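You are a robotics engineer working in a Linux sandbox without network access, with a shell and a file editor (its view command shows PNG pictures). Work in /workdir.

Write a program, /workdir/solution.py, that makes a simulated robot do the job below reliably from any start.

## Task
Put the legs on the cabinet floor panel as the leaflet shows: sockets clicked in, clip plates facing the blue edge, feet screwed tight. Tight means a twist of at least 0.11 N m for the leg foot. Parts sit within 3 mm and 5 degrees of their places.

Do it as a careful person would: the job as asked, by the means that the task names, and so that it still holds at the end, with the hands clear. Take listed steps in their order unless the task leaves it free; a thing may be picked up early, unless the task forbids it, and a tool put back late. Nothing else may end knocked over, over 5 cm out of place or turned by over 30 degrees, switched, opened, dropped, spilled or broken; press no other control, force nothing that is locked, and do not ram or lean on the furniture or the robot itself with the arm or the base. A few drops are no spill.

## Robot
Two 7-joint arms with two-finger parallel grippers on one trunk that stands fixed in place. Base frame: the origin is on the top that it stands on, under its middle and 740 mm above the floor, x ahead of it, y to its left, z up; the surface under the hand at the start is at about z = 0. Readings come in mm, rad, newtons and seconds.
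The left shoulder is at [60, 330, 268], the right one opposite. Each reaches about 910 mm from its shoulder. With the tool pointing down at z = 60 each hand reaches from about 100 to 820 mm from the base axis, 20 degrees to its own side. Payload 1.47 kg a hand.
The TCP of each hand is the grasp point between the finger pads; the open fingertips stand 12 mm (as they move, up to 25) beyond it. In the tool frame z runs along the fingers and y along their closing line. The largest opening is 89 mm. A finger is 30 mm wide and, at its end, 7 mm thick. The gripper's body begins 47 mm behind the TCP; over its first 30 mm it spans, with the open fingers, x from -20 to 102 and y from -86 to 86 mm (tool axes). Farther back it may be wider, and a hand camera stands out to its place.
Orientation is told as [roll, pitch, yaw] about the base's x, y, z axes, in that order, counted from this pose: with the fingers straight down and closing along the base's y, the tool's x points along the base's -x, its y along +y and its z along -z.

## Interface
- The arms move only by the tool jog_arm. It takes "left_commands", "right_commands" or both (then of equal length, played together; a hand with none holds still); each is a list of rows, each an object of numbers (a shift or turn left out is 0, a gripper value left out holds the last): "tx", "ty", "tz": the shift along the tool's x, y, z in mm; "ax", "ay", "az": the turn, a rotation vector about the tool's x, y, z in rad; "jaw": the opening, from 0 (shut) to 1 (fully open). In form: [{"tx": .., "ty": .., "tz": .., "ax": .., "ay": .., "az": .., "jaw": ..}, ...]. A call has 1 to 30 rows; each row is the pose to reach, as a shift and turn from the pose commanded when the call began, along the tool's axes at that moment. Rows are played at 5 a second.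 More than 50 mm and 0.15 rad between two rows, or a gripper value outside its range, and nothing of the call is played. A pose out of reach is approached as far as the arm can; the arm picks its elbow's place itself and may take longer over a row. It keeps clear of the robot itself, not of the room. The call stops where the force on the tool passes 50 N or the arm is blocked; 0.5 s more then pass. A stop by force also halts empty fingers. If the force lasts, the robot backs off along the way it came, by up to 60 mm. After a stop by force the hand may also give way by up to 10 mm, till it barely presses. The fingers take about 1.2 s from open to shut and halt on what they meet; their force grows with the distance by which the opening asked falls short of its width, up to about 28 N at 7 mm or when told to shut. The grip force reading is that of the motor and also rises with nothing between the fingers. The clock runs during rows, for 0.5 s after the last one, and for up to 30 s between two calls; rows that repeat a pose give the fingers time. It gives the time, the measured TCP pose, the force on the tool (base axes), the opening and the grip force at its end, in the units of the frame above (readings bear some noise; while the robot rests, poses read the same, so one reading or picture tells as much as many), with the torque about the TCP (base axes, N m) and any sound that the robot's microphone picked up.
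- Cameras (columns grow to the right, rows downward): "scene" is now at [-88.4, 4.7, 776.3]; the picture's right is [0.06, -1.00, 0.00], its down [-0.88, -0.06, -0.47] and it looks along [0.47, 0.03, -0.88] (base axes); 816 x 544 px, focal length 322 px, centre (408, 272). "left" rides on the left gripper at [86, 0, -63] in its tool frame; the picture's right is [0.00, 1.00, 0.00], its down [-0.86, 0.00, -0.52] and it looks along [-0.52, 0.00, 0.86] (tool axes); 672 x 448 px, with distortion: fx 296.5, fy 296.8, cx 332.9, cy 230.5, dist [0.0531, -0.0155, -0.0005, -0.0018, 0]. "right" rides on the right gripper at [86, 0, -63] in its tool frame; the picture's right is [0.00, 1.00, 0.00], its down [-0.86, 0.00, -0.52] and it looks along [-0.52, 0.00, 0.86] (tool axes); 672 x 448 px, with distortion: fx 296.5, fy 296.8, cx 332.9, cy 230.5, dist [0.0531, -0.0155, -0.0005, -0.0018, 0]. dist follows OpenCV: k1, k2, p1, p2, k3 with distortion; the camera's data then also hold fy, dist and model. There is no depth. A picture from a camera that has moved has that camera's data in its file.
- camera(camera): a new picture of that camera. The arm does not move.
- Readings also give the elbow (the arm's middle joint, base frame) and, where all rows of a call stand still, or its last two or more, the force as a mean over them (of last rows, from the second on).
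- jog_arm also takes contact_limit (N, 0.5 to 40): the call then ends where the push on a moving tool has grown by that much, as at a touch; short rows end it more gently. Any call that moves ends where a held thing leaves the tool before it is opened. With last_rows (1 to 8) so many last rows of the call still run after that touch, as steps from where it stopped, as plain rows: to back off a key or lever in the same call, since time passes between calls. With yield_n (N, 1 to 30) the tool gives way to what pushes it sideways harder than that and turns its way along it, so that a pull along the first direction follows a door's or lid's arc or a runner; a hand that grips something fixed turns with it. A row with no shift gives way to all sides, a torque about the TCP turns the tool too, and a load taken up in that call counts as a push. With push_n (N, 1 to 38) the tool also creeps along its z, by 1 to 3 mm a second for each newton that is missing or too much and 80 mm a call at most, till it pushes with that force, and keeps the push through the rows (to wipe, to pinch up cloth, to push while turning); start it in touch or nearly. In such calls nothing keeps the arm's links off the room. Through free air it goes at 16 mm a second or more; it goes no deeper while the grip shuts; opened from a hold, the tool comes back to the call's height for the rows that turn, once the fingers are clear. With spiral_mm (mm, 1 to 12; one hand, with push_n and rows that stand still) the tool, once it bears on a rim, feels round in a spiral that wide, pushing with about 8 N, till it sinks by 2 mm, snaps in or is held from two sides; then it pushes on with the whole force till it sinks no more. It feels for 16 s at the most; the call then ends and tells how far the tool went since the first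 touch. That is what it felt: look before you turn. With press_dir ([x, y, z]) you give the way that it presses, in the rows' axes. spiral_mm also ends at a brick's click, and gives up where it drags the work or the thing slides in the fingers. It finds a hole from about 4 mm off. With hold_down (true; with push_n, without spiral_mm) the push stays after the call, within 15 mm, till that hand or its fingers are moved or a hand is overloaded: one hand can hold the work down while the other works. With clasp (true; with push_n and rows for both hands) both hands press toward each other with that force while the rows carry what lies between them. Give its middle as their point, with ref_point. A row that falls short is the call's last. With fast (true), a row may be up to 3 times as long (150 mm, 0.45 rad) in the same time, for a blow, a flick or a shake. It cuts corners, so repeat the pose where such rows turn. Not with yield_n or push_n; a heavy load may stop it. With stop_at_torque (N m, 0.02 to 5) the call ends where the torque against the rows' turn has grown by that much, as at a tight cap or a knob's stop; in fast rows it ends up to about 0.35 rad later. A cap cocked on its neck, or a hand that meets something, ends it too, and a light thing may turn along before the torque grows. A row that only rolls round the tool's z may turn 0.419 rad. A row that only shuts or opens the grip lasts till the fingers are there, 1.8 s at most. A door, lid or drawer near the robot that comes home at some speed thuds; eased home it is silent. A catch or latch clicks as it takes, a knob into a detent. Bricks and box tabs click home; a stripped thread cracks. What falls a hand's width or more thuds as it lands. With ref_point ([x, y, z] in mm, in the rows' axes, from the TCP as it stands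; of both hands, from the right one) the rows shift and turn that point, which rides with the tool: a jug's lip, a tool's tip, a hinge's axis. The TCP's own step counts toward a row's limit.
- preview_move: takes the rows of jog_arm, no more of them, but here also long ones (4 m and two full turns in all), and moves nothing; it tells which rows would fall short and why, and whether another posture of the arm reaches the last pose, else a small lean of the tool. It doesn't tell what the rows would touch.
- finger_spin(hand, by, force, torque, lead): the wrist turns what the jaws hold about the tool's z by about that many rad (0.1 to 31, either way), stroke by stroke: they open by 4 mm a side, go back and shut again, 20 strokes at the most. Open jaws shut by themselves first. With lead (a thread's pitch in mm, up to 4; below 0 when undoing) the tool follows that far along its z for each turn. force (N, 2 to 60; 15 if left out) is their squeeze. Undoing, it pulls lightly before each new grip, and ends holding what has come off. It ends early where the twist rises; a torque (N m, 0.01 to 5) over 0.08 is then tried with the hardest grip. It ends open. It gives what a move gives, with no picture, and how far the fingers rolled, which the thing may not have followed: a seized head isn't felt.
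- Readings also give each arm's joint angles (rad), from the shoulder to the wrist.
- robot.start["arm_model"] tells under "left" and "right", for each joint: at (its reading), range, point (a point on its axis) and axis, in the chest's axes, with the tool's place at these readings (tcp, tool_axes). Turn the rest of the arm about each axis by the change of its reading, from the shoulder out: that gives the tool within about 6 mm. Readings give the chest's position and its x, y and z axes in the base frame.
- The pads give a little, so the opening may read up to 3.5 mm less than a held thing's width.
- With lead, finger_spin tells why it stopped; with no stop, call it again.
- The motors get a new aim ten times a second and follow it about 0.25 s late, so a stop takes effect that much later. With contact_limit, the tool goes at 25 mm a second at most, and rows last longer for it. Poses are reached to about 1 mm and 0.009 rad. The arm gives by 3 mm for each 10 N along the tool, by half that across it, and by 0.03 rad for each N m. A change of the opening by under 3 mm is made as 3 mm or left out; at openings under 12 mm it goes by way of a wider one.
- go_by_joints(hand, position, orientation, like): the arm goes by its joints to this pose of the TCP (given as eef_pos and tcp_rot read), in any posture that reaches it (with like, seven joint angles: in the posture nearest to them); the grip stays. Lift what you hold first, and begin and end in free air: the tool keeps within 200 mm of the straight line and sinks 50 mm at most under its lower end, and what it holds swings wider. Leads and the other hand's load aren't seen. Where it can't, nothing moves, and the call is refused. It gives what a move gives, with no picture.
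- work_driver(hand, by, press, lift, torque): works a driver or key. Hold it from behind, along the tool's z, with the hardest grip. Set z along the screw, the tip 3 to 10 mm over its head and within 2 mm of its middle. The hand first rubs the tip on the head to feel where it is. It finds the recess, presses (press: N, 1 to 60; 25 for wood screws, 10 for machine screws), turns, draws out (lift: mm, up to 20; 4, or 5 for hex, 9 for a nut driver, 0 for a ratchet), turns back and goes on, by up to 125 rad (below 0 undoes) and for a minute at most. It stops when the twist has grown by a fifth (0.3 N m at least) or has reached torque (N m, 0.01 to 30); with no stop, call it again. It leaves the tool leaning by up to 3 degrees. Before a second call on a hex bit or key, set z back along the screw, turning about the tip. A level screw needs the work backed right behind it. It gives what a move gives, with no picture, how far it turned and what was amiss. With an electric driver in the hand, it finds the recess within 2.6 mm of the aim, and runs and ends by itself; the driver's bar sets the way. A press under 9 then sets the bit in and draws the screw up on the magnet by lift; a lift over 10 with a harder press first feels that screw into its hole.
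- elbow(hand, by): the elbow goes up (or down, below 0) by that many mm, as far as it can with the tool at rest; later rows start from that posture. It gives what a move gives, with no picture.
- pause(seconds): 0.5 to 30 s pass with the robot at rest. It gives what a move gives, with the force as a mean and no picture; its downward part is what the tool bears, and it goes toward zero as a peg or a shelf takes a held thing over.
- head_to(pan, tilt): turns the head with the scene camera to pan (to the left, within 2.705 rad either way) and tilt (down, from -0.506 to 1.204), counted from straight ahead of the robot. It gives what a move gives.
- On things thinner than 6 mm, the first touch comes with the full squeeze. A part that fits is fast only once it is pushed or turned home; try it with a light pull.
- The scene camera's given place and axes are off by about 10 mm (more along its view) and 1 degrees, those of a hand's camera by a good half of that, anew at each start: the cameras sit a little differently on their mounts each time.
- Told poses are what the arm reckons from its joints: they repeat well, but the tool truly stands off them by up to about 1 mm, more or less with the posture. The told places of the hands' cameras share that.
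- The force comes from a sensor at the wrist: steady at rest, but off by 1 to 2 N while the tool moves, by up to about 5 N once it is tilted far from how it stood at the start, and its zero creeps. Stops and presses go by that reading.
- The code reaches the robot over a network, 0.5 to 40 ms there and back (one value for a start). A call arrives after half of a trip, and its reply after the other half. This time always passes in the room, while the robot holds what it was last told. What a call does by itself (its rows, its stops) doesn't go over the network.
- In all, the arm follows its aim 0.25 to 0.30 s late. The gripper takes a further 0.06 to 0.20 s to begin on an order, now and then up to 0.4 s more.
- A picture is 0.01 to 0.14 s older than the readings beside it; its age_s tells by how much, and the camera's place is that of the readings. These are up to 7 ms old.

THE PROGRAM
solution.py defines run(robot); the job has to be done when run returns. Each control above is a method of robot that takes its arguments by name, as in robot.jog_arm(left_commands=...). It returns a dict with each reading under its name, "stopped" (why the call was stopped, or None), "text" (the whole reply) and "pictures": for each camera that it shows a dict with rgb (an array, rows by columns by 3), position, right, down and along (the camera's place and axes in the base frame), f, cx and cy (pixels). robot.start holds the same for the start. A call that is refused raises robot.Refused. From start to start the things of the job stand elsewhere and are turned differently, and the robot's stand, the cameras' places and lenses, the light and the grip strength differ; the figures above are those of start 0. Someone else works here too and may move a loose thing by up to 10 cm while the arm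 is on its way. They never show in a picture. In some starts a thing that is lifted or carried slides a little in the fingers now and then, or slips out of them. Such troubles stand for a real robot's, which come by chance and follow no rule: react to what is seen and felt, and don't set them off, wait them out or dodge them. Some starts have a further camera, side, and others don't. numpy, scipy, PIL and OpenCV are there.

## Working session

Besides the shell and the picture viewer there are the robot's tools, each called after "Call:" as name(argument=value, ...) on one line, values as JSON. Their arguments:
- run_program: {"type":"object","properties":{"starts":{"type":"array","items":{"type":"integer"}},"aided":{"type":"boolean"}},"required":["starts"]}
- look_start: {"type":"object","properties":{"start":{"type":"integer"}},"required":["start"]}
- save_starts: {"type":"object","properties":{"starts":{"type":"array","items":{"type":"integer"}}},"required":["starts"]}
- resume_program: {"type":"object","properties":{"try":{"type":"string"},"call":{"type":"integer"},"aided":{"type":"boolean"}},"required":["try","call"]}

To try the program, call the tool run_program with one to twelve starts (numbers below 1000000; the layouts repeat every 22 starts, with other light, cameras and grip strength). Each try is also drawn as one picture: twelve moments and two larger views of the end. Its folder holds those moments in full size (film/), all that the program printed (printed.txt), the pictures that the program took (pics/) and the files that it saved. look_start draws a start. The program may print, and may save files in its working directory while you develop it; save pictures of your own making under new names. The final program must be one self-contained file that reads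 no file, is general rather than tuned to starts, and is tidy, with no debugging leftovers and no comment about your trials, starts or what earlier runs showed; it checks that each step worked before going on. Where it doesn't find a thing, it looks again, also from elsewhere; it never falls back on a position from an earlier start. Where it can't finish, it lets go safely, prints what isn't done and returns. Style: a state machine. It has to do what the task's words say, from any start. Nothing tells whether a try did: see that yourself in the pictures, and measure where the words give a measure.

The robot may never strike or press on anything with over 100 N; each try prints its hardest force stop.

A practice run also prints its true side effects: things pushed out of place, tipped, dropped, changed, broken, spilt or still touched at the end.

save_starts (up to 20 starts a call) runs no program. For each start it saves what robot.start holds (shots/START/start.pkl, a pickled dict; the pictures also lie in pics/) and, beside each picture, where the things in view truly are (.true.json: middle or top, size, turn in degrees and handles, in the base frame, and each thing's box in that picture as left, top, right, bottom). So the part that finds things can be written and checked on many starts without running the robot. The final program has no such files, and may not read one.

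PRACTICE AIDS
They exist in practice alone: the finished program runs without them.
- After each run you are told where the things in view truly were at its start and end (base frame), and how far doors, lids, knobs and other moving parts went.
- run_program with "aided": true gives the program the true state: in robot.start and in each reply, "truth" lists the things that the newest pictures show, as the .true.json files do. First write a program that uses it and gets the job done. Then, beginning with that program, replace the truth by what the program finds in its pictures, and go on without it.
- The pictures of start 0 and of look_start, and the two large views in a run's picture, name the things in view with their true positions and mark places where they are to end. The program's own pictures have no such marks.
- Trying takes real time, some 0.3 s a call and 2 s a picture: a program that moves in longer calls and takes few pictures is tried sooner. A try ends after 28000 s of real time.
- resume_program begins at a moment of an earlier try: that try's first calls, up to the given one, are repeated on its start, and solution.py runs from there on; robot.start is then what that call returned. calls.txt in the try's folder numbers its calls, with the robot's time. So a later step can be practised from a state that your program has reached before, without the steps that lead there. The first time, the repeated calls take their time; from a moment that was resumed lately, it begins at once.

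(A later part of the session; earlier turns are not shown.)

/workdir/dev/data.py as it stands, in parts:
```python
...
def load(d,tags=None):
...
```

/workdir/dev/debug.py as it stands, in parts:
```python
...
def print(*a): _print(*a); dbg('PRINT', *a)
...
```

```bash
cd /workdir; cat src/j_job.py
```

```text
# ------------------------------------------------------------------------------------- the job

SURVEY_HEADINGS = np.array([35, -5, -45, -80]) * DEG
THREAD_LEAD = 3 / (2 * np.pi)    # per rad
STROKE_TWIST, TIGHT = 0.3, 0.22  # N m: the twist at which a stroke ends, and the least that counts as tight
SEATED = 4.0                     # how far above its place a part may seem to be
LIMITS = {"setback": 40, "survey": 3, "search": 8, "relay": 30, "aim": 3, "trim": 3, "regrip": 3}


class Job:
    """The state machine: each state does its step and returns the next state."""

    def __init__(self, robot):
        readings = dict(robot.start)
        self.arms = [Arm(robot, hand, readings) for hand in HANDS]
        self.counts = Counter()
        self.views = []       # the pictures that the room is mapped from
        self.room = None
        self.openings = []    # hole, arm and lean for the places that are due next
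        self.arm = None       # the arm at work
        self.part = None      # the part that it works on
        self.grip = None
        self.hole = None      # where the part goes; None if it is only put down on the panel
        self.seat = None      # the part's place, as the last picture showed it
        self.home = None      # the tool's pose when it holds the part in that place
        self.seen = None      # the part's pose, as the last picture showed it

    def run(self):
        state = self.survey
        while state:
            try:
                state = state()
            except Setback as setback:
                print("Setback:", setback)
                state = self.recover if self.allows("setback") else self.finish
        steps = [f"{kind.name} {hole + 1}" for kind, hole in self.open_steps()]
        print("Not done: " + ", ".join(steps) if steps else "All parts are fitted.")

    # Bookkeeping

    def allows(self, what):
        self.counts[what] += 1
        return self.counts[what] <= LIMITS[what]

    def open_steps(self):
        done = [(part.kind, part.hole) for part in self.room.parts if part.done] if self.room else []
        return [(kind, hole) for kind in KINDS for hole in range(kind.count) if (kind, hole) not in done]

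    def note_fitted(self):
        """List the part as being in its place, to be checked there."""
        self.part = Part(self.part.kind, seat_pose(self.room, self.part.kind, self.hole), hole=self.hole)
        self.room.parts.append(self.part)

    # Shared moves

    def park(self, arm):
        if row_count(arm.pose(), parking(arm.hand)) > 0.5:
            arm.grip(FULL_OPENING)
            arm.travel(parking(arm.hand))

    def take_over(self, arm):
        for other in self.arms:
            if other is not arm:
                self.park(other)
        self.arm = arm

    def sweep(self, round_number):
        """Pictures of the whole table, in each round from other places."""
        views = []
        for arm in self.arms:
            for outward in SURVEY_HEADINGS + (0, 15, -15)[round_number % 3] * DEG:
                arm.fly(lookout(arm.hand, outward, 330 + 60 * (round_number % 2)))
                views.append(arm.look())
            arm.fly(parking(arm.hand))
            views.append(arm.look())
        return views

    def close_on(self, pose, distance, width):
        """From that far behind the pose, feel the way to it and close the fingers."""
        arm, above = self.arm, backed(pose, distance)
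        arm.move(above)
        arm.align(np.zeros(3), above[:3, 3])
        arm.tare()
        if arm.feel(pose[:3, 2] * (pose[2, 3] - arm.pose()[2, 3]) / pose[2, 2], 4, 6):
            raise Setback(f"the fingers met something on their way to the {self.part.kind.name}")
        arm.grip(0)
        if not width - 5 < arm.opening() < width + 3:
            raise Setback(f"the fingers did not close on the {self.part.kind.name}")

    def take_load(self, pose):
        """The part, at this pose, is now in the fingers."""
        self.room.parts.remove(self.part)
        self.arm.load = Part(self.part.kind, inverse(self.arm.pose()) @ pose)
        self.arm.width = self.arm.opening()

    # Measuring

    def hidden(self, view, but=None):
        mask = self.room.hidden(view, but)
        if self.arm.load:
            mask |= view.cover([apply(view.tool, piece) for piece in self.arm.load.pieces()], 5)
        return mask

    def look_around(self):
        view = self.arm.look()
        self.room.take_in(view, self.hidden(view))
        return view

    def measure_load(self, view):
        """Find how the part lies in the fingers now."""
        load, tool = self.arm.load, view.tool
        kind, pose = load.kind, tool @ load.pose
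        pivot = frame(apply(tool, (0, 0, 14)), tool[:3, :3])
        twist = {LEG: 0.3, CLIP: 0.05}.get(kind, 0)
        starts = [pose @ frame(axes=rot_z(angle * DEG)) for angle in ((0, 18, 36, 54, 72) if kind is LEG else (0,))]
        fit = best_fit(fit_part(view, kind, start, pivot, (0.5, 0.2, 0.4, 0, 0.004, twist), view.fingers, (6, 4, 2.5, 2.5))
                       for start in starts)
        slid = fit_part(view, kind, fit.pose, pivot, (3, 0.3, 4, 0, 0.08, twist), view.fingers, (24, 16, 8, 4, 2.5))
        if slid.score > fit.score + 0.15:
            fit = slid
        load.pose, load.score = inverse(tool) @ fit.pose, fit.score

    def measure_place(self, view):
        """The motion that takes the hole from where it is mapped to where this view shows it."""
        near = self.room.hole(self.hole)[:3, 3] + UP * PANEL_TOP
        return refit_panel(view, self.room.panel, near, self.hidden(view)) @ inverse(self.room.panel)

    def measure_fitted(self, view, motion, part):
        """Fit a part that is in its place, or has stuck on the way there."""
        kind, hidden = part.kind, self.hidden(view, part)
        spread = (0.8, 0.8, 2, 0.01, 0.01, 0.2) if kind is CLIP else (0.4, 0.4, 3, 0.01, 0.01, 0)
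        fits = []
        for height in np.arange(0, kind.rim - kind.seat + 4, 7):
            for yaw in np.array([0, 15, -15, 30, -30] if kind is CLIP else [0]) * DEG:
                pose = motion @ part.pose @ frame(UP * height, rot_z(yaw))
                fits.append(fit_part(view, kind, pose, pose, spread, hidden))
                fits[-1].score -= 0.005 * height
        fit = best_fit(fits)
        if kind is SOCKET:
            fit.pose = square_yaw(view, fit.pose, hidden)
        return fit

    # States: finding things

    def survey(self):
        """Find the panel, calibrate the cameras on it and list the parts."""
        if not self.allows("survey"):
            return self.finish
        for arm in self.arms:
            arm.move(shifted(arm.pose(), UP * max(0, 350 - arm.pose()[2, 3])))
            arm.fly(parking(arm.hand))
        self.views = self.sweep(self.counts["survey"] - 1)
        high = [view for view in self.views if view.axes[2, 2] < -0.95]
        panel, contrast = search_panel(high)
        panel, agreement = calibrate(high, panel)
        if contrast < 0.3 or agreement < 0.6:
            raise Setback("the panel was not found")
        self.map_room(face_blue_edge(high, panel))
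        return self.calibrate_closely

    def map_room(self, panel):
        for view in self.views:
            view.refresh()
        self.room = Room(panel, find_leaflet(self.views, panel), find_table(self.views, panel))
        for view in self.views:
            self.room.take_in(view, self.room.hidden(view))
        for arm in self.arms:
            arm.room = self.room

    def calibrate_closely(self):
        """Look at the panel from near by and from all sides, for an exact calibration."""
        for arm in self.arms:
            self.take_over(arm)
            for angle, back in ((0, 40), (90, 60), (135, 20), (-90, 60), (-135, 20)):
                pose = self.room.panel @ frame(axes=rot_z(angle * DEG)) @ frame((-back, 0, 200), tool_axes(0))
                if arm.gaps([pose], FULL_OPENING)[0] > WAY_MARGIN and arm.route(arm.pose(), pose, FULL_OPENING):
                    arm.travel(pose)
                    self.views.append(arm.look())
        self.map_room(calibrate(self.views, self.room.panel)[0])
        self.views = []
        return self.choose

    def search(self):
        """Look over the whole table again."""
        if not self.allows("search"):
            return self.finish
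        for arm in self.arms:
            arm.barred = []
            self.park(arm)
        for view in self.sweep(self.counts["search"]):
            self.room.take_in(view, self.room.hidden(view))
        return self.choose

    def choose(self):
        """Settle on the next part, the hand that takes it and the place where it goes."""
        steps = self.open_steps()
        if not steps:
            return self.finish
        kind = steps[0][0]
        parts = sorted(self.room.loose(kind), key=lambda part: (part.pose[2, 3] < 10, -part.score))
        able = {hole: servers(self.arms, kind, hole) for other, hole in steps if other is kind}
        self.openings = sorted(((hole, arm, lean) for hole in able for arm, lean in able[hole]),
                               key=lambda option: (len(able[option[0]]), option[1] is not self.arm,
                                                   option[1].distance(self.room.hole(option[0]))))
        way = direct_way(self.openings, parts) or self.openings and relay_way(self.arms, parts[::-1])
        if not way or way[3] is None and not self.allows("relay"):
            return self.search
        arm, self.part, self.grip, self.hole = way
        self.home = None
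        for what in ("aim", "trim", "regrip"):
            self.counts[what] = 0
        self.take_over(arm)
        return self.pick

    # States: carrying

    def pick(self):
        """Look at the part from above and once more just before the fingers pass it, then lift it."""
        arm, part, grip = self.arm, self.part, self.grip
        arm.grip(grip.opening)
        arm.travel(backed(part.pose @ grip.pose, HOVER))
        part.tried.append(arm.pose())
        clear = clearing_distance(part, grip)
        for close in (False, True):
            expected = part.pose
            view = arm.look() if close else self.look_around()
            listed = part in self.room.parts and part.kind is grip.kind
            fit = fit_standing(view, part.kind, part.pose, self.hidden(view, part))
            if listed and fit.score < 0.35:
                if len(part.tried) > 2:
                    self.room.parts.remove(part)
            elif listed:
                part.pose = fit.pose if part.kind is CLIP else frame(fit.pose[:3, 3], expected[:3, :3])
            if not listed or fit.score < 0.35 or not grip_is_free(arm, part, grip):
                arm.move(backed(expected @ grip.pose, HOVER))
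                if close:
                    self.look_around()
                return self.choose
            if not close:
                arm.move(backed(part.pose @ grip.pose, clear))
        self.close_on(part.pose @ grip.pose, clear, grip.width)
        self.take_load(part.pose)
        arm.load.pose[1, 3] = inverse(grip.pose)[1, 3]
        arm.go(lift_way(arm.pose()))
        self.measure_load(arm.look())
        return self.put_down if self.hole is None else self.aim

    def put_down(self):
        """Stand the part where it can be taken from straight above."""
        arm = self.arm
        self.hole = self.home = None
        rest = best_rest(arm, arm.load, self.openings)
        if rest is None:
            return self.finish
        arm.travel(lift_way(rest @ inverse(arm.load.pose))[-1])
        self.measure_load(arm.look())
        home = rest @ inverse(arm.load.pose)
        arm.go(lift_way(home)[::-1][:-1])
        arm.tare()
        arm.feel(-UP * 18, 4, 4)
        arm.feel(-UP * 14, 1, 2.5)
        self.room.parts.append(Part(arm.load.kind, rest, seen_from=1000))
        arm.release()
        arm.move(backed(arm.pose(), HOVER))
        return self.choose

    def aim(self):
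        """Carry the part over its place and measure both in one picture."""
        arm, room, kind = self.arm, self.room, self.arm.load.kind
        self.home = None
        angle = best_turn(arm, arm.load, self.hole)
        if angle is None or not self.allows("aim"):
            return self.put_down
        seat = seat_pose(room, kind, self.hole) @ frame(axes=rot_z(angle))
        arm.travel(shifted(seat, UP * (kind.rim - kind.seat + HOVER_AT_PLACE)) @ inverse(arm.load.pose))
        view = arm.look()
        self.measure_load(view)
        motion = self.measure_place(view)
        seat, held = motion @ seat, arm.pose() @ arm.load.pose
        if kind is LEG:
            socket = self.measure_fitted(view, motion, room.fitted(SOCKET, self.hole)).pose
            seat = frame((*socket[:2, 3], seat[2, 3]), rot_z(yaw_of(held) + wrap(yaw_of(socket) - yaw_of(held), QUARTER)))
        elif kind is not CLIP:
            seat = frame(seat[:3, 3], rot_z(yaw_of(held)))
        self.seat, self.home = seat, seat @ inverse(arm.load.pose)
        return self.insert

    # States: fitting

    def insert(self):
        """Lower the part by feel; where it meets the rim, the torque tells which way to shift it."""
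        arm, kind, held = self.arm, self.arm.load.kind, self.arm.load.pose
        rise = UP * (kind.rim - kind.seat + 4)
        lowest = lowest_level(arm, self.home)
        if kind is CLIP:
            arm.move(shifted(self.home, rise + UP * 28))
            arm.feel(-UP * 28, 3, 3)
        else:
            arm.move(shifted(self.home, rise))
        for _ in range(4):
            arm.align(held[:3, 3], self.seat[:3, 3])
            arm.tare()
            arm.lower(lowest, 4 if kind in (SOCKET, FOOT) else 8 if kind is LEG else 2.5)
            if arm.pose()[2, 3] < max(lowest + 2.5, self.home[2, 3] + kind.slack):
                return {SOCKET: self.click, FOOT: self.start_thread}.get(kind, self.let_go)
            force, torque = arm.wrench()[:3], 1000 * arm.wrench()[3:]
            torque -= np.cross(arm.pose()[:3, :3] @ held[:3, 3], force)
            toward_contact = unit(np.cross(UP, torque))
            self.seat = shifted(self.seat, toward_contact if kind in (CLIP, FOOT) else -toward_contact)
            arm.nudge([UP * (self.home[2, 3] + rise[2] + 2 - arm.pose()[2, 3]) * share for share in (0.5, 1)])
            if kind is LEG and abs(torque[2]) > 20:
                self.seat = self.seat @ frame(axes=rot_z(2.5 * DEG * np.sign(torque[2])))
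                arm.move(shifted(self.seat, rise) @ inverse(held))
        raise Setback(f"the {kind.name} did not go in")

    def click(self):
        """Push the socket home, giving way sideways between the pushes."""
        arm = self.arm
        for push in (25, 38, 38, 38):
            if "snap" not in arm.sounds:
                arm.nudge([0.1 * arm.wrench()[:3] * (1, 1, 0)])
                arm.play([row((0, 0, 0))] * 8, push_n=push, press_dir=(-UP @ arm.pose()[:3, :3]).tolist())
        if "snap" not in arm.sounds:
            arm.nudge([-UP, -2 * UP, -2 * UP])
        if "snap" not in arm.sounds:
            raise Setback("the socket did not click")
        return self.let_go

    def let_go(self):
        """Leave the part in its place."""
        arm = self.arm
        arm.unload()
        self.note_fitted()
        self.part.fast = "snap" in arm.sounds
        arm.release(10)
        arm.move(shifted(arm.pose(), UP * 90))
        return self.check

    def start_thread(self):
        """Leave the foot resting on its thread."""
        arm = self.arm
        arm.unload()
        self.note_fitted()
        self.seen = shifted(self.seat, UP * (arm.pose()[2, 3] - self.home[2, 3]))
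        arm.release()
        return self.screw

    def screw(self):
        """Turn the foot down its thread, stroke by stroke, till it is tight."""
        arm, foot = self.arm, self.part
        axis, opening, held = self.seat[:3, 3], FOOT.width + 12, inverse(self.home) @ self.seat
        height = self.seen[2, 3] - axis[2]

        def turned(angle, rise):
            return frame(axis + UP * max(rise, 0), rot_z(angle)) @ frame(-axis) @ self.home

        first, last = stroke_range(arm, turned, opening, self.hole)
        stroke, angle = np.arange(first, last - 0.01, -STROKE_STEP), 0.0
        arm.move(turned(angle, height))
        for _ in range(int(12 * np.pi / max(first - last, 0.5))):
            arm.go([turned(step, height) for step in np.arange(angle, first + 0.01, STROKE_STEP)])
            arm.align(held[:3, 3], axis)
            arm.tare()
            arm.grip(0)
            if arm.opening() < FOOT.width - 5:
                raise Setback("the fingers did not close on the foot")
            poses = [turned(step, height - (first - step) * THREAD_LEAD) for step in stroke]
            foot.fast = bool(arm.follow(poses, stop_at_torque=STROKE_TWIST)) and arm.twist(held[:3, 3], TIGHT)
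            angle = stroke[np.argmin([row_count(arm.pose(), pose) for pose in poses])]
            height -= (first - angle) * THREAD_LEAD
            arm.grip(opening)
            if foot.fast:
                break
        arm.move(shifted(arm.pose(), UP * 90))
        return self.check

    def trim(self):
        """Turn a clip so that its plate faces the blue edge."""
        for arm in sorted(self.arms, key=lambda arm: arm is not self.arm):
            grip = turning_grip(arm, self.seen, self.seat)
            if grip is not None:
                self.take_over(arm)
                arm.grip(PLATE_WIDTH + 14)
                arm.travel(backed(self.seen @ grip, HOVER))
                self.close_on(self.seen @ grip, 28, PLATE_WIDTH)
                arm.follow(line(arm.pose(), self.seat @ grip, 2, 0.03) + [self.seat @ grip])
                arm.release()
                arm.move(backed(self.seat @ grip, HOVER))
                break
        return self.check

    def regrip(self):
        """Take hold again of a part that has not gone home."""
        arm, kind = self.arm, self.part.kind
        pose = shifted(self.home, UP * (self.seen[2, 3] - self.seat[2, 3]))
        arm.grip(kind.width + 12)
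        arm.travel(shifted(pose, UP * 70))
        if kind is FOOT:
            return self.screw
        self.close_on(pose, 60, kind.width)
        self.take_load(self.seen)
        arm.move(shifted(arm.pose(), UP * (kind.rim - kind.seat + 40)), 10)
        self.counts["aim"] = 0
        return self.aim

    def check(self):
        """See whether the part sits in its place."""
        part, view = self.part, self.arm.look()
        motion = self.measure_place(view)
        fit = self.measure_fitted(view, motion, part)
        self.seen, seat = fit.pose, motion @ part.pose
        if fit.score < 0.45:
            part.tried.append(view.tool)
            pose = viewpoint(self.arm, part) if len(part.tried) < 3 else None
            if pose is not None:
                self.arm.travel(pose)
                return self.check
            self.room.parts.remove(part)
            self.home = None
            raise Setback(f"the {part.kind.name} is not in its place")
        if self.seen[2, 3] > seat[2, 3] + SEATED or part.kind in (SOCKET, FOOT) and not part.fast:
            return self.regrip if self.allows("regrip") else self.finish
        if part.kind is CLIP and abs(yaw_of(inverse(seat) @ self.seen)) > (2 + 0.8 * self.counts["trim"]) * DEG:
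            self.seat = seat
            return self.trim if self.allows("trim") else self.finish
        if part.kind is SOCKET:
            part.pose = frame(part.pose[:3, 3], rot_z(yaw_of(self.seen)))
        part.done, self.home = True, None
        return self.choose

    # States: setbacks and the end

    def recover(self):
        """Get the hand clear and find out how things stand."""
        arm = self.arm
        if arm is None:
            return self.survey
        if not arm.holds():
            arm.load = None
        arm.unload()
        if not arm.load and arm.opening() > 5:
            arm.release()
        arm.follow(line(arm.pose(), shifted(arm.pose(), UP * np.clip(240 - arm.pose()[2, 3], 0, 90)), 15))
        if self.views:
            return self.calibrate_closely
        if arm.load:
            return self.put_down if self.hole is None else self.aim
        arm.grip(FULL_OPENING)
        if self.home is None:
            self.look_around()
            return self.choose
        if self.part not in self.room.parts:
            self.note_fitted()
        return self.check

    def finish(self):
        """Set down whatever is still held and take the hands away."""
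        for arm in self.arms:
            with suppress(Setback):
                if arm.holds():
                    arm.tare()
                    arm.lower(20, 3)
                    arm.release()
                    arm.move(backed(arm.pose(), HOVER))
            arm.load, arm.barred = None, []
            with suppress(Setback):
                if self.room:
                    self.park(arm)


def run(robot):
    Job(robot).run()
```

```bash
cd /workdir; cat dev/sv.py dev/rv.py dev/debug.py dev/mk.sh build.sh; cat dev/t44.py; ls; ls tries 2>/dev/null | tail -30
```

```text
import sys,glob,types,time,numpy as np,cv2,pickle
sys.path.insert(0,'/workdir/dev')
import data
np.set_printoptions(suppress=True,linewidth=200,precision=2)
S=types.ModuleType('S'); sys.modules['S']=S
exec(compile(''.join(open(f).read() for f in sorted(glob.glob('/workdir/src/*.py'))),'solution.py','exec'),S.__dict__)
def tool(st,h): return S.frame(st[h+'_eef_pos'],S.Rotation.from_euler('xyz',st[h+'_tcp_rot']).as_matrix()@S.TOOL_DOWN)
def views(L,eyes):
    out=[]
    for l in L:
        h=l['hand']; v=S.View(l['pic'],eyes[h],tool(l['st'],h),l['st'][h+'_opening']); v.tag=l['tag']; v.hand=h; v.file=l['file']; out.append(v)
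    return out
def truth_pose(t):
    yaw=(t['yaw']-(90 if t['kind']=='clip' else 0))*S.DEG; K={k.name:k for k in S.KINDS}[t['kind']]
    return S.frame((t['centre'][0],t['centre'][1],t['foot_top_z'][0]),S.rot_z(yaw))@S.frame((-7.5 if t['kind']=='clip' else 0,0,0))
"""Rebuild the views of a try from views.pkl and pics/."""
from sv import *
K={k.name:k for k in S.KINDS}
def run_dir(tag): return glob.glob(f'/workdir/runs/{tag}')[0]
class Try:
    def __init__(s,tag):
        s.d=run_dir(tag); s.log=pickle.load(open(s.d+'/views.pkl','rb'))
        fs=[f for f in sorted(glob.glob(s.d+'/pics/*.png'),key=lambda f:int(f.split('/')[-1].split('_')[0])) if '/000_' not in f and 'scene' not in f]
        assert len(fs)==len(s.log),(len(fs),len(s.log))
        for f,l in zip(fs,s.log): l['file']=f
        s.by={l['n']:l for l in s.log}
    def view(s,n,final=False):
        l=s.by[n]; m=[x for x in s.log if x['hand']==l['hand']][-1] if final else l
        v=S.View(data.loadpic(l['file']),S.Eye(m['mount'].copy(),m['gain'].copy()),l['tool'],l['opening']); v.l=l; return v
    def room(s,n):
        l=s.by[n]; r=S.Room.__new__(S.Room); r.panel=l['panel']; r.standing=l['standing']; r.rim=l['rim']
        r.parts=[S.Part(K[p[0]],p[1],p[3],1,300,p[2]) for p in l['parts']]
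        spots=S.Grid((350,0),900,4).points.reshape(-1,3); r.spots=spots[r.beyond_rim(spots)<-12]; r.spots[:,2]=r.level(r.spots)
        board=S.apply(r.panel,S.block((-140,140),(-200,200),(0,19))); r.fixed=[S.Solid(c) for c in r.standing+[board]]
        return r
def draw(v,kind,pose,hid,w=110,size=440,gamma=.6):
    pts,px,n,sh=S.outline(v,kind.pieces,pose,hid); c=v.project(S.apply(pose,[0,0,kind.height/2])).astype(int); x0,y0=np.clip(c-w,0,np.array([672,448])-2*w)
    im=cv2.resize((255*(v.rgb[y0:y0+2*w,x0:x0+2*w,::-1]/255.)**gamma).astype(np.uint8),(size,size),interpolation=cv2.INTER_CUBIC); s=size/2/w
    for p in px: cv2.circle(im,tuple((((p-[x0,y0]+.5)*s-.5)*16).astype(int).tolist()),14,(0,255,0),-1,cv2.LINE_AA,4)
    return im
def label(im,t):
    cv2.putText(im,t,(4,16),0,.5,(0,0,0),3); cv2.putText(im,t,(4,16),0,.5,(255,255,255),1); return im
def sheet(ims,name,cols=4):
    ims=ims+[ims[0]*0]*(-len(ims)%cols)
    cv2.imwrite(f'/workdir/view/{name}.png',np.vstack([np.hstack(ims[i:i+cols]) for i in range(0,len(ims),cols)]))


# ---- dev only
import pickle, time, traceback
LOG = []
TRUTH = {}
def _r(a, n=1): return np.round(np.asarray(a, float), n).tolist()
def _p(pose): return f"{_r(pose[:3,3])} {_r(turn_vector(pose[:3,:3])/DEG)}"
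def _held(pose): 
    R = pose[:3,:3]; return f"{_r(pose[:3,3],2)} ax{_r(R[:2,2]/DEG)} yaw{np.arctan2(R[1,0],R[0,0])/DEG:.1f}"
_print = print
_file = open('debug.txt', 'w')
def dbg(*a): _print(*a, file=_file, flush=True)
def print(*a): _print(*a); dbg('PRINT', *a)
def _wrap(cls, name, after=None, before=None):
    f = getattr(cls, name)
    def g(self, *a, **k):
        if before: before(self, *a, **k)
        r = f(self, *a, **k)
        if after: after(self, r, *a, **k)
        return r
    g.__name__ = name
    setattr(cls, name, g)
_n = [0]
_real_call = Arm.call
def _call(self, control, **k):
    _n[0] += 1
    self.readings['heard'] = None
    try: return _real_call(self, control, **k)
    finally:
        r = self.readings
        opts = {a: b for a, b in k.items() if not a.endswith('commands') and a not in ('hand', 'position', 'orientation', 'like', 'ref_point', 'press_dir')}
        rows = k.get(self.hand + '_commands')
        dbg(f"   {_n[0]} t{r['t']:.0f} {self.hand[0]} {control[:3]}{len(rows) if rows else ''} {' '.join(f'{a[:4]}{b}' for a, b in opts.items())} {_s(self.read('eef_pos'))} {_s(self.read('tcp_rot')/DEG)} F{_s(self.wrench()[:3])} T{_s(self.wrench()[3:],2)} op{self.opening()}", (r.get('stopped') or '')[:110], r.get('heard') or '')
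def _s(a, n=1): return '[' + ' '.join(f'{x:.{n}f}' for x in a) + ']'
Arm.call = _call
def _look(self, v):
    _n[0] += 1
    LOG.append(dict(n=_n[0], hand=self.hand, tool=v.tool, opening=v.opening, mount=self.eye.mount.copy(), gain=self.eye.gain.copy(), state=CUR[0],
                    load=self.load and (self.load.kind.name, self.load.pose.copy()), panel=self.room and self.room.panel,
                    parts=self.room and [(p.kind.name, p.pose.copy(), p.hole, p.score) for p in self.room.parts], standing=self.room and self.room.standing, rim=self.room and self.room.rim))
    dbg(f"   {_n[0]} look")
_wrap(Arm, 'look', _look)
CUR = ['']
def _state(name):
    def before(self):
        CUR[0] = name
        dbg(f"== {name} cpu{time.process_time():.0f}", *( (self.arm.hand, self.part.kind.name, _r(self.part.pose[:3,3]), 'hole', self.hole, f'lean {self.grip.lean/DEG:.0f} room {self.grip.room:.0f} op {self.grip.opening}') if name == 'pick' else ()))
        if name == 'choose': dbg('  loose', [(p.kind.name[0], *_r(p.pose[:2,3], 0), round(float(p.score), 1)) for p in self.room.loose()])
    _wrap(Job, name, before=before)
for _name in 'survey calibrate_closely choose search pick put_down aim insert click screw let_go check recover finish start_thread trim regrip'.split(): _state(_name)
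_ml = Job.measure_load
def _measure_load(self, view):
    before = self.arm.load.pose.copy(); _ml(self, view)
    dbg(f"  load {self.arm.load.kind.name} s{self.arm.load.score:.2f} in tool {_held(self.arm.load.pose)} moved {_p(inverse(before) @ self.arm.load.pose)}")
Job.measure_load = _measure_load
_wrap(Job, 'measure_fitted', lambda self, r, view, motion, part: dbg(f"  fitted {part.kind.name} {part.hole} s{r.score:.2f} off {_p(inverse(motion @ part.pose) @ r.pose)}"))
_rp = refit_panel
def refit_panel(view, panel, near, hidden):
    r = _rp(view, panel, near, hidden); dbg('  panel', _r(apply(r @ inverse(panel), near) - near, 2), round(wrap(yaw_of(r) - yaw_of(panel)) / DEG, 2)); return r
_run = run
def run(robot):
    try: _run(robot)
    except Exception: print(traceback.format_exc())
    finally: pickle.dump(LOG, open('views.pkl', 'wb'))
#!/bin/sh
cd /workdir; cat src/*.py dev/debug.py dev/$1 > solution.py; python3 -m py_compile solution.py
#!/bin/sh
cd /workdir; cat src/*.py > solution.py; [ "$1" = final ] || cat dev/debug.py >> solution.py; python3 -m py_compile solution.py && wc -l solution.py
from rv import *
ims=[]
for tag,c in (('026_start101',(358,-128,43)),('026_start102',(453,-22,39)),('026_start103',(310,-106,43))):
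    T=Try(tag); n0=[l['n'] for l in T.log if l['state']=='recover'][-1]; c=np.array(c,float); cand=[]
    for l in T.log:
        if l['n']>=n0:
            v=T.view(l['n']); p=v.project(c[None])
            if v.shows(p)[0] and 60<p[0,0]<612 and 60<p[0,1]<388: cand.append((np.linalg.norm(v.centre-c),l['n'],v,p[0]))
    cand.sort(key=lambda x:x[0])
    for d,n,v,p in cand[:1]+cand[1:12:4]:
        w=int(296*80/d); x0,y0=np.clip(p.astype(int)-w,0,np.array([672,448])-2*w)
        ims.append(label(cv2.resize((255*(v.rgb[y0:y0+2*w,x0:x0+2*w,::-1]/255.)**.7).astype(np.uint8),(330,330),interpolation=cv2.INTER_CUBIC),f'{tag[9:]} {n} d{d:.0f}'))
sheet(ims,'a',4)
__pycache__
build.sh
dev
pics
runs
shots
solution.py
src
start0
view
```

```bash
cd /workdir; cat dev/t17.py; cat dev/t47.py; cat dev/t45.py
```

```text
from t14 import *
def why(arm,pose,opening,skip=(),load=None):
    q=S.posture(arm.hand,pose)
    if q is None: return 'noIK'
    other=S.parked_balls('left' if arm.hand=='right' else 'right')
    A,H=S.arm_balls(arm.hand,q),S.placed(pose,S.hand_balls(opening))
    return f"p{pose[:3,3].round()} q7 {q[6]:.1f} hand {arm.hand_gaps([pose],opening,skip,load)[0]:.0f} arm {(arm.room.gaps(A[9:,:3])-A[9:,3]).min():.0f} other {S.ball_gap(np.vstack([H,A]),other):.0f} self {S.ball_gap(H,A[:10]):.0f}"
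old=S.Arm.travel
def travel(self,goal):
    try: old(self,goal)
    except S.Setback:
        start,op=self.pose(),self.opening(); print(' start',why(self,start,op,load=self.load)); print(' goal',why(self,goal,op,load=self.load))
        raise
S.Arm.travel=travel
if __name__=='__main__':
    for k in [int(a) for a in sys.argv[1:]]: sim(k)
"""Collect carries: lift view, first aim view, and the TCP pose when the part was in."""
from rv import *
import re,os
def carries(tag):
    T=Try(tag); L=open(T.d+'/debug.txt').read().split('\n'); out=[]; cur=None; last=None
    for i,ln in enumerate(L):
        m=re.match(r'\s+(\d+) t\d+ \w \w+.*?\[(\S+) (\S+) (\S+)\] \[(\S+) (\S+) (\S+)\] F\[(\S+) (\S+) (\S+)\]',ln)
        if m: last=np.array(m.groups()[1:],float)
        m=re.match(r'\s+(\d+) look',ln)
        if m:
            l=T.by[int(m.group(1))]
            if l['load'] and l['state']=='pick': cur=dict(tag=tag,T=T,lift=l['n'],aim=None,hole=hole,fails=0)
            if l['state']=='aim' and cur and cur['aim'] is None: cur['aim']=l['n']
        m=re.match(r'== pick.* hole (\w+)',ln)
        if m: hole=eval(m.group(1))
        if 'did not go in' in ln and cur: cur['fails']+=1
        if re.match(r'== (click|let_go|start_thread)',ln) and cur and cur['aim']:
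            cur['end']=last; out.append(cur); cur=None
    return out
def evaluate(c,measure):
    T=c['T']; v0,v1=T.view(c['lift']),T.view(c['aim']); name,pose=v0.l['load']; kind=K[name]; room=T.room(c['aim'])
    load=S.Part(kind,pose.copy()); first=pose.copy()
    for v in (v0,v1): info=measure(v,load,first)
    hid=room.hidden(v1)|v1.cover([S.apply(v1.tool,p) for p in load.pieces()],5)
    hole=room.hole(c['hole']); motion=S.refit_panel(v1,room.panel,hole[:3,3]+S.UP*19,hid)@S.inverse(room.panel); seat=motion@hole
    if kind is S.LEG:
        so=room.fitted(S.SOCKET,c['hole']); hid=room.hidden(v1,so)|v1.cover([S.apply(v1.tool,p) for p in load.pieces()],5)
        seat=S.fit_part(v1,S.SOCKET,motion@so.pose,motion@so.pose,(.4,.4,3,.01,.01,0),hid).pose
    e=c['end']; P=S.frame(e[:3],S.Rotation.from_euler('xyz',e[3:6]*S.DEG).as_matrix()@S.TOOL_DOWN)
    err=(P@load.pose)[:3,3]-seat[:3,3]; hd=S.heading(P[:3,0]); err=S.rot_z(-hd)@err
    return kind,err[0],err[1],(P@load.pose)[2,3]-kind.seat,info,load.pose[:3,3]-first[:3,3]
def starts(view,load):
    p=view.tool@load.pose
    return [p@S.frame(axes=S.rot_z(a*S.DEG)) for a in ((0,18,36,54,72) if load.kind is S.LEG else (0,))],S.frame(S.apply(view.tool,(0,0,14)),view.tool[:3,:3]),{S.LEG:.3,S.CLIP:.05}.get(load.kind,0)
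def old(view,load,first):
    st,piv,tw=starts(view,load); k=load.kind
    f=S.best_fit(S.fit_part(view,k,s,piv,(.5,.2,.4,0,.004,tw),view.fingers,(6,4,2.5,2.5)) for s in st)
    g=S.fit_part(view,k,f.pose,piv,(3,.3,4,0,.08,tw),view.fingers,(24,16,8,4,2.5)); w='t'
    if g.score>f.score+.15: f=g; w='F'
    load.pose=S.inverse(view.tool)@f.pose; return f'{w}{f.score:.2f}'
def three(view,load,first,sy=1.0,m1=.06,m2=.2):
    st,piv,tw=starts(view,load); k=load.kind
    f=S.best_fit(S.fit_part(view,k,s,piv,(.5,sy,.4,0,.004,tw),view.fingers,(6,4,2.5,2.5)) for s in st)
    base=st[0]@S.frame(axes=S.rot_z(S.yaw_of(S.inverse(st[0])@f.pose)))
    g=S.fit_part(view,k,base,piv,(.5,sy,5,0,.008,tw),view.fingers,(16,8,4,2.5,2.5))
    h=S.fit_part(view,k,base,piv,(3,sy,4,0,.08,tw),view.fingers,(24,16,8,4,2.5))
    s,w,f=max((f.score,'t',f),(g.score-m1,'S',g),(h.score-m2,'F',h),key=lambda x:x[0])
    load.pose=S.inverse(view.tool)@f.pose; return f'{w}{f.score:.2f}'
if __name__=='__main__':
    tags=[os.path.basename(d) for d in sorted(glob.glob('/workdir/runs/02[56]_*'))]; R=[]
    for tag in tags:
        for c in carries(tag):
            r=[evaluate(c,m) for m in (old,three)]; R.append(r)
            if max(np.hypot(x[1],x[2]) for x in r)>1.4 or r[0][4][0]!='t' or r[1][4][0]!='t':
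                print(tag[2:],c['aim'],r[0][0].name[:4],'f%d'%c['fails'],' | '.join(f"{x[1]:+.1f} {x[2]:+.1f} z{x[3]:+.1f} {x[4]} {x[5].round(1)}" for x in r),flush=True)
    for k in S.KINDS:
        for j in (0,1):
            E=np.array([r[j][1:4] for r in R if r[j][0] is k]); print(k.name,j,len(E),'mean',E.mean(0),'sd',E.std(0))
from rv import *
import re
def pose(p,r): return S.frame(p,S.Rotation.from_euler('xyz',np.array(r)*S.DEG).as_matrix()@S.TOOL_DOWN)
def gap(h,P):
    q=S.posture(h,P)
    if q is None: return None
    o=S.parked_balls('left' if h=='right' else 'right'); A=np.vstack([S.placed(P,S.hand_balls(50.)),S.arm_balls(h,q)]); nh=len(S.hand_balls(50.))
    D=np.linalg.norm(A[:,None,:3]-o[:,:3],axis=-1)-A[:,3:]-o[:,3]; i,j=np.unravel_index(D.argmin(),D.shape)
    M=[S.Solid(c) for c in S.MAST]; m=min((s.gaps(A[:,:3])-A[:,3]).min() for s in M)
    return round(D.min()),'ball',i-nh,A[i].round(),'other',j,o[j].round(),'mast',round(m),'self',round(S.ball_gap(A[:nh],A[nh:nh+10])),q.round(2)
print(gap('left',pose([69.7,-192.5,109.9],[.6,-29.8,-148.5])))
print(gap('left',pose([63.8,-196.5,72.4],[.6,-29.8,-148.5])))
print(gap('left',pose([98,-176,142],[.6,-29.8,-148.5])))
print(gap('right',pose([158.2,165.3,167.1],[0,0,-115.1])))
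print(gap('right',pose([160.1,164.3,177.8],[0,0,-115.1])))
print(gap('right',pose([154,169,140],[0,0,-115.1])))
```

```bash
cd /workdir; python3 dev/t44.py; cat dev/t14.py; ls runs | tail -40; ls runs/026_start101
```

```text
from sv import *
C=pickle.load(open('cal.pkl','rb')); R=data.survey_runs(); K={k.name:k for k in S.KINDS}
try: W=pickle.load(open('world.pkl','rb'))
except Exception:
    W=[]
    for d in R:
        L,T=data.load(d,['top0','top35','top-35','park']); eyes={h:S.Eye(*C[d]['eyes'][h]) for h in S.HANDS}; V=views(L,eyes); P=C[d]['panel']
        W.append((P,S.find_leaflet(V,P),S.find_table(V,P),T))
    pickle.dump(W,open('world.pkl','wb'))
class Fake:
    class Refused(Exception): pass
    def __init__(s):
        s.start={'stopped':None}; s.p={}; s.rows=0; s.flies=0
        for h in S.HANDS: s.start[h+'_contact_force']=s.start[h+'_ft_torque']=[0,0,0]
        for h in S.HANDS: s.set(h,S.parking(h)); s.start[h+'_opening']=89.
    def set(s,h,p):
        s.p[h]=p; q=S.posture(h,p); q=s.start[h+'_joint angles'] if q is None else q
        s.start.update({h+'_eef_pos':p[:3,3],h+'_tcp_rot':S.Rotation.from_matrix(p[:3,:3]@S.TOOL_DOWN).as_euler('xyz'),h+'_joint angles':q})
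    def jog_arm(s,**k):
        h=[h for h in S.HANDS if h+'_commands' in k][0]; p0=s.p[h]; last=np.zeros(6); assert len(k[h+'_commands'])<=30
        for r in k[h+'_commands']:
            v=np.array([r.get(n,0) for n in('tx','ty','tz','ax','ay','az')]); assert np.linalg.norm((v-last)[:3])<=50 and np.linalg.norm((v-last)[3:])<=.15,(v,last); last=v
            s.set(h,p0@S.frame(v[:3],S.turn(v[3:]))); s.rows+=1
            if 'jaw' in r: s.start[h+'_opening']=r['jaw']*89
        return s.start
    def go_by_joints(s,hand,position,orientation,like): s.set(hand,S.tool_pose(hand,np.array(like))); s.flies+=1; return s.start
def sim(k,verbose=False):
    P,lf,tb,T=W[k]; room=S.Room(P,lf,tb); room.parts=[S.Part(K[t['kind']],truth_pose(t)) for t in T if t['kind']!='leaflet']
    rb=Fake(); J=S.Job(rb); J.room=room
    for a in J.arms: a.room=room
    out=[]; t0=time.time()
    for it in range(30):
        st=J.choose()
        if st.__name__!='pick': out.append(st.__name__); break
        arm,part,g=J.arm,J.part,J.grip; tag=f"{arm.hand[0]}{part.kind.name[0].upper()}"
        try:
            arm.grip(g.opening); pose=part.pose@g.pose; arm.travel(S.backed(pose,S.HOVER)); arm.move(pose); arm.grip(g.width); room.parts.remove(part); arm.load=S.Part(part.kind,S.inverse(g.pose)); arm.width=g.width; arm.go(S.lift_way(pose))
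            if J.hole is None:
                rest=S.best_rest(arm,arm.load,J.openings); arm.travel(S.lift_way(rest@g.pose)[-1]); arm.load=None; room.parts.append(S.Part(part.kind,rest)); tag+=f"~{g.lean/S.DEG:.0f}w{g.width:.0f}"
            else:
                a=S.best_turn(arm,arm.load,J.hole); seat=S.seat_pose(room,part.kind,J.hole)@S.frame(axes=S.rot_z(a)); arm.travel(S.shifted(seat,S.UP*(part.kind.rim-part.kind.seat+S.HOVER_AT_PLACE))@g.pose)
                home=seat@g.pose; arm.load=None; room.parts.append(S.Part(part.kind,seat,hole=J.hole,done=True)); arm.move(home); arm.grip(g.width+10); arm.move(S.shifted(home,S.UP*90))
                if part.kind is S.CLIP: tag+='['+''.join(a_.hand[0] if S.turning_grip(a_,seat@S.frame(axes=S.rot_z(t*S.DEG)),seat) is not None else '-' for t in (-15,15) for a_ in J.arms)+']'
                if part.kind is S.FOOT:
                    ax=seat[:3,3]; f,l=S.stroke_range(arm,lambda an,r: S.frame(ax+S.UP*r,S.rot_z(an))@S.frame(-ax)@home,65,J.hole); tag+=f'<{(f-l)/S.DEG:.0f}>'
                tag+=str(J.hole)+(f'/{g.lean/S.DEG:.0f}' if g.lean else '')
            if g.room<12: tag+=f"({g.room-(g.opening-g.width)/2:.0f}/{g.opening-g.width:.0f})"
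        except S.Setback as e: out.append(tag+str(part.pose[:2,3].round())+str(e)); break
        out.append(tag)
    print(k,' '.join(out),f'rows {rb.rows} fl {rb.flies} {time.time()-t0:.0f}s',[(p.kind.name,p.pose[:2,3].round().tolist()) for p in room.loose() if p.kind is J.open_steps()[0][0]] if J.open_steps() else '',flush=True)
    return J
if __name__=='__main__':
    for k in [int(a) for a in sys.argv[1:]] or range(22): sim(k)
016_start13
016_start3
017_start44
017_start46
017_start48
017_start49
017_start50
017_start51
017_start52
017_start53
017_start54
018_start56
018_start58
018_start59
018_start60
018_start61
018_start62
018_start63
018_start64
018_start65
019_start11
020_start11
021_start11
022_start11
023_start0
023_start1
023_start4
024_start0
025_start11
025_start2
025_start3
025_start5
026_start100
026_start101
026_start102
026_start103
026_start104
026_start105
026_start106
026_start11
calls.txt
debug.txt
film
film.png
pics
printed.txt
solution.py
views.pkl
```

View /workdir/view/a.png

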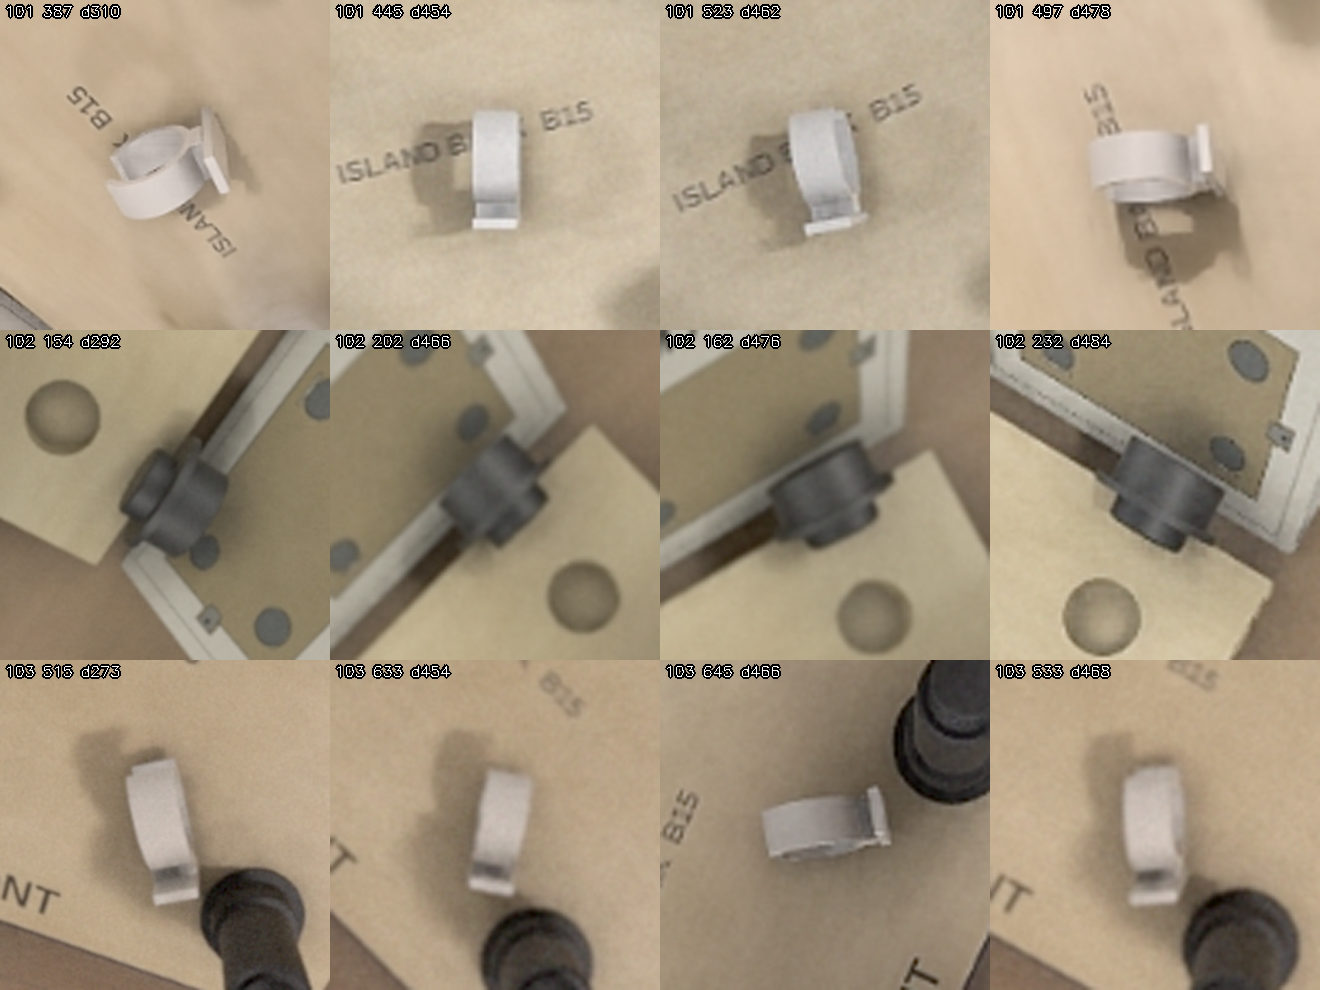

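```bash
cd /workdir; python3 -c "
import json,glob
f=sorted(glob.glob('shots/0/pics/*.true.json'))[0]; d=json.load(open(f)); print(type(d)); 
L=d if isinstance(d,list) else d[list(d)[0]]
for t in L[:5]: print(t)
"; ls dev; cat dev/data.py; grep -n "left the tool" -B6 -A3 runs/026_start10[123]/debug.txt | cut -c1-220
```

```text
<class 'dict'>
a.txt
b.txt
base.py
cal.pkl
cal0.npy
cam.py
data.py
debug.py
kin.py
maps.py
mk.sh
mont.py
rv.py
sheet.py
sv.py
t1.py
t10.py
t11.py
t12.py
t13.py
t14.py
t15.py
t16.py
t17.py
t18.py
t19.py
t2.py
t20.py
t3.py
t30.py
t31.py
t32.py
t33.py
t34.py
t35.py
t36.py
t4.py
t40.py
t41.py
t42.py
t43.py
t44.py
t45.py
t46.py
t47.py
t5.py
t6.py
t7.py
t8.py
t9.py
truth.py
world.pkl
x1.py
x30.py
import glob,pickle,json,cv2,numpy as np
KIND={'cabinet leg':'leg','leg socket':'socket','leg foot':'foot','toe kick clip':'clip','leaflet':'leaflet'}
def loadpic(f):
    p=json.load(open(f[:-4]+'.json')); p['rgb']=cv2.imread(f)[:,:,::-1].copy(); return p
def survey_runs(): return sorted(glob.glob('/workdir/runs/01[678]_start*'),key=lambda d:int(d.split('start')[-1])%22)
def load(d,tags=None):
    log=pickle.load(open(d+'/log.pkl','rb'))
    fs=[f for f in sorted(glob.glob(d+'/pics/*.png')) if '/000_' not in f]
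    assert len(fs)==len(log),(d,len(fs),len(log))
    tr={}
    for f,l in zip(fs,log):
        l['file']=f
        if tags is None or l['tag'] in tags: l['pic']=loadpic(f)
        for t in l['truth'] or []: tr[t['name'],tuple(t['centre'])]=dict(t,kind=KIND[t['name']])
    return [l for l in log if 'pic' in l],list(tr.values())
runs/026_start101/debug.txt-524-   379 t654 l jog1  [347.0 -121.3 54.6] [0.6 0.1 119.8] F[0.4 0.2 0.3] T[-0.04 0.06 0.01] op48.0  
runs/026_start101/debug.txt-525-   380 t655 l jog5  [346.8 -121.1 155.4] [0.2 -0.1 119.8] F[0.4 0.0 -0.3] T[0.00 0.06 -0.01] op48.0  
runs/026_start101/debug.txt-526-   381 look
runs/026_start101/debug.txt-527-  load clip s0.58 in tool [-0.15, 0.3, 36.47] ax[0.1, 0.6] yaw0.9 moved [-0.2, -0.3, -0.9] [0.0, -0.0, -0.8]
runs/026_start101/debug.txt-528-== aim cpu102
runs/026_start101/debug.txt-529-   382 t656 l jog1  [347.4 -121.0 179.8] [0.2 -0.1 119.8] F[0.5 -0.1 -0.1] T[0.03 0.07 -0.02] op48.0  
runs/026_start101/debug.txt:530:   383 t658 l go_  [370.1 -199.9 206.4] [-0.7 -0.9 94.7] F[0.3 0.0 0.1] T[0.00 0.07 0.01] op16.0 stopped (left hand): the held thing left the tool; the commanded pose is now the measured o
runs/026_start101/debug.txt-531-PRINT Setback: the clip slipped out of the fingers
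runs/026_start101/debug.txt-532-== recover cpu102
runs/026_start101/debug.txt-533-   384 t659 l jog1  [369.6 -199.0 206.5] [-0.8 -0.7 95.1] F[0.5 0.2 0.0] T[-0.03 0.07 -0.00] op28.0  
--
runs/026_start102/debug.txt-190-   146 t240 l jog5  [241.7 436.8 141.8] [0.1 -0.1 -150.1] F[0.0 0.1 -0.4] T[-0.01 -0.01 -0.01] op45.9  
runs/026_start102/debug.txt-191-   147 look
runs/026_start102/debug.txt-192-  load socket s1.00 in tool [-0.03, 0.25, 42.13] ax[-0.2, 0.1] yaw29.9 moved [0.2, -0.2, -0.2] [0.0, -0.0, 0.0]
runs/026_start102/debug.txt-193-== aim cpu29
runs/026_start102/debug.txt-194-   148 t241 l jog1  [242.7 437.1 166.7] [0.0 -0.1 -150.2] F[0.0 0.1 -0.1] T[0.01 -0.01 0.00] op45.9  
runs/026_start102/debug.txt-195-   149 t245 l go_  [394.5 -20.2 191.1] [0.0 -0.3 -60.1] F[-0.3 0.1 -0.3] T[0.01 -0.06 0.00] op45.9  
runs/026_start102/debug.txt:196:   150 t246 l jog3 cont8 [395.1 -19.8 182.1] [0.1 -0.2 -60.2] F[0.0 0.2 0.1] T[-0.03 -0.01 0.00] op12.9 stopped in row 1 (left hand): the held thing left the tool; the commanded pose is no
runs/026_start102/debug.txt-197-PRINT Setback: the socket slipped out of the fingers
runs/026_start102/debug.txt-198-== recover cpu30
runs/026_start102/debug.txt-199-   151 t247 l jog1  [395.1 -19.7 182.0] [0.1 -0.2 -60.2] F[-0.1 0.2 0.1] T[-0.01 -0.02 0.00] op24.5  
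--
runs/026_start103/debug.txt-692-   507 t821 r jog4 cont6 [358.5 -30.4 55.2] [0.1 0.1 -121.0] F[0.1 -0.1 0.1] T[0.02 0.01 0.00] op62.0  
runs/026_start103/debug.txt-693-   508 t823 r jog1  [358.3 -30.1 55.1] [0.1 0.1 -121.0] F[0.1 -0.1 -0.1] T[0.03 0.01 -0.01] op48.0  
runs/026_start103/debug.txt-694-   509 t825 r jog5  [357.7 -29.7 155.2] [0.1 0.1 -121.0] F[0.3 0.0 -0.5] T[0.02 0.04 -0.02] op48.0  
runs/026_start103/debug.txt-695-   510 look
runs/026_start103/debug.txt-696-  load clip s0.59 in tool [-0.87, -1.42, 37.27] ax[0.4, 0.1] yaw179.4 moved [1.1, -1.4, -1.2] [-0.0, -0.3, 0.7]
runs/026_start103/debug.txt-697-== aim cpu52
runs/026_start103/debug.txt:698:   511 t826 r go_  [314.7 -120.4 210.0] [0.3 1.3 -157.6] F[0.1 -0.4 0.5] T[0.08 -0.03 0.01] op17.6 stopped (right hand): the held thing left the tool; the commanded pose is now the measure
runs/026_start103/debug.txt-699-PRINT Setback: the clip slipped out of the fingers
runs/026_start103/debug.txt-700-== recover cpu52
runs/026_start103/debug.txt-701-   512 t828 r jog1  [313.1 -120.0 208.6] [0.3 1.2 -157.5] F[0.1 -0.1 0.1] T[0.01 -0.01 -0.01] op30.0  Traceback (most recent call last):
  File "<string>", line 5, in <module>
    for t in L[:5]: print(t)
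             ~^^^^
TypeError: 'float' object is not subscriptable
```

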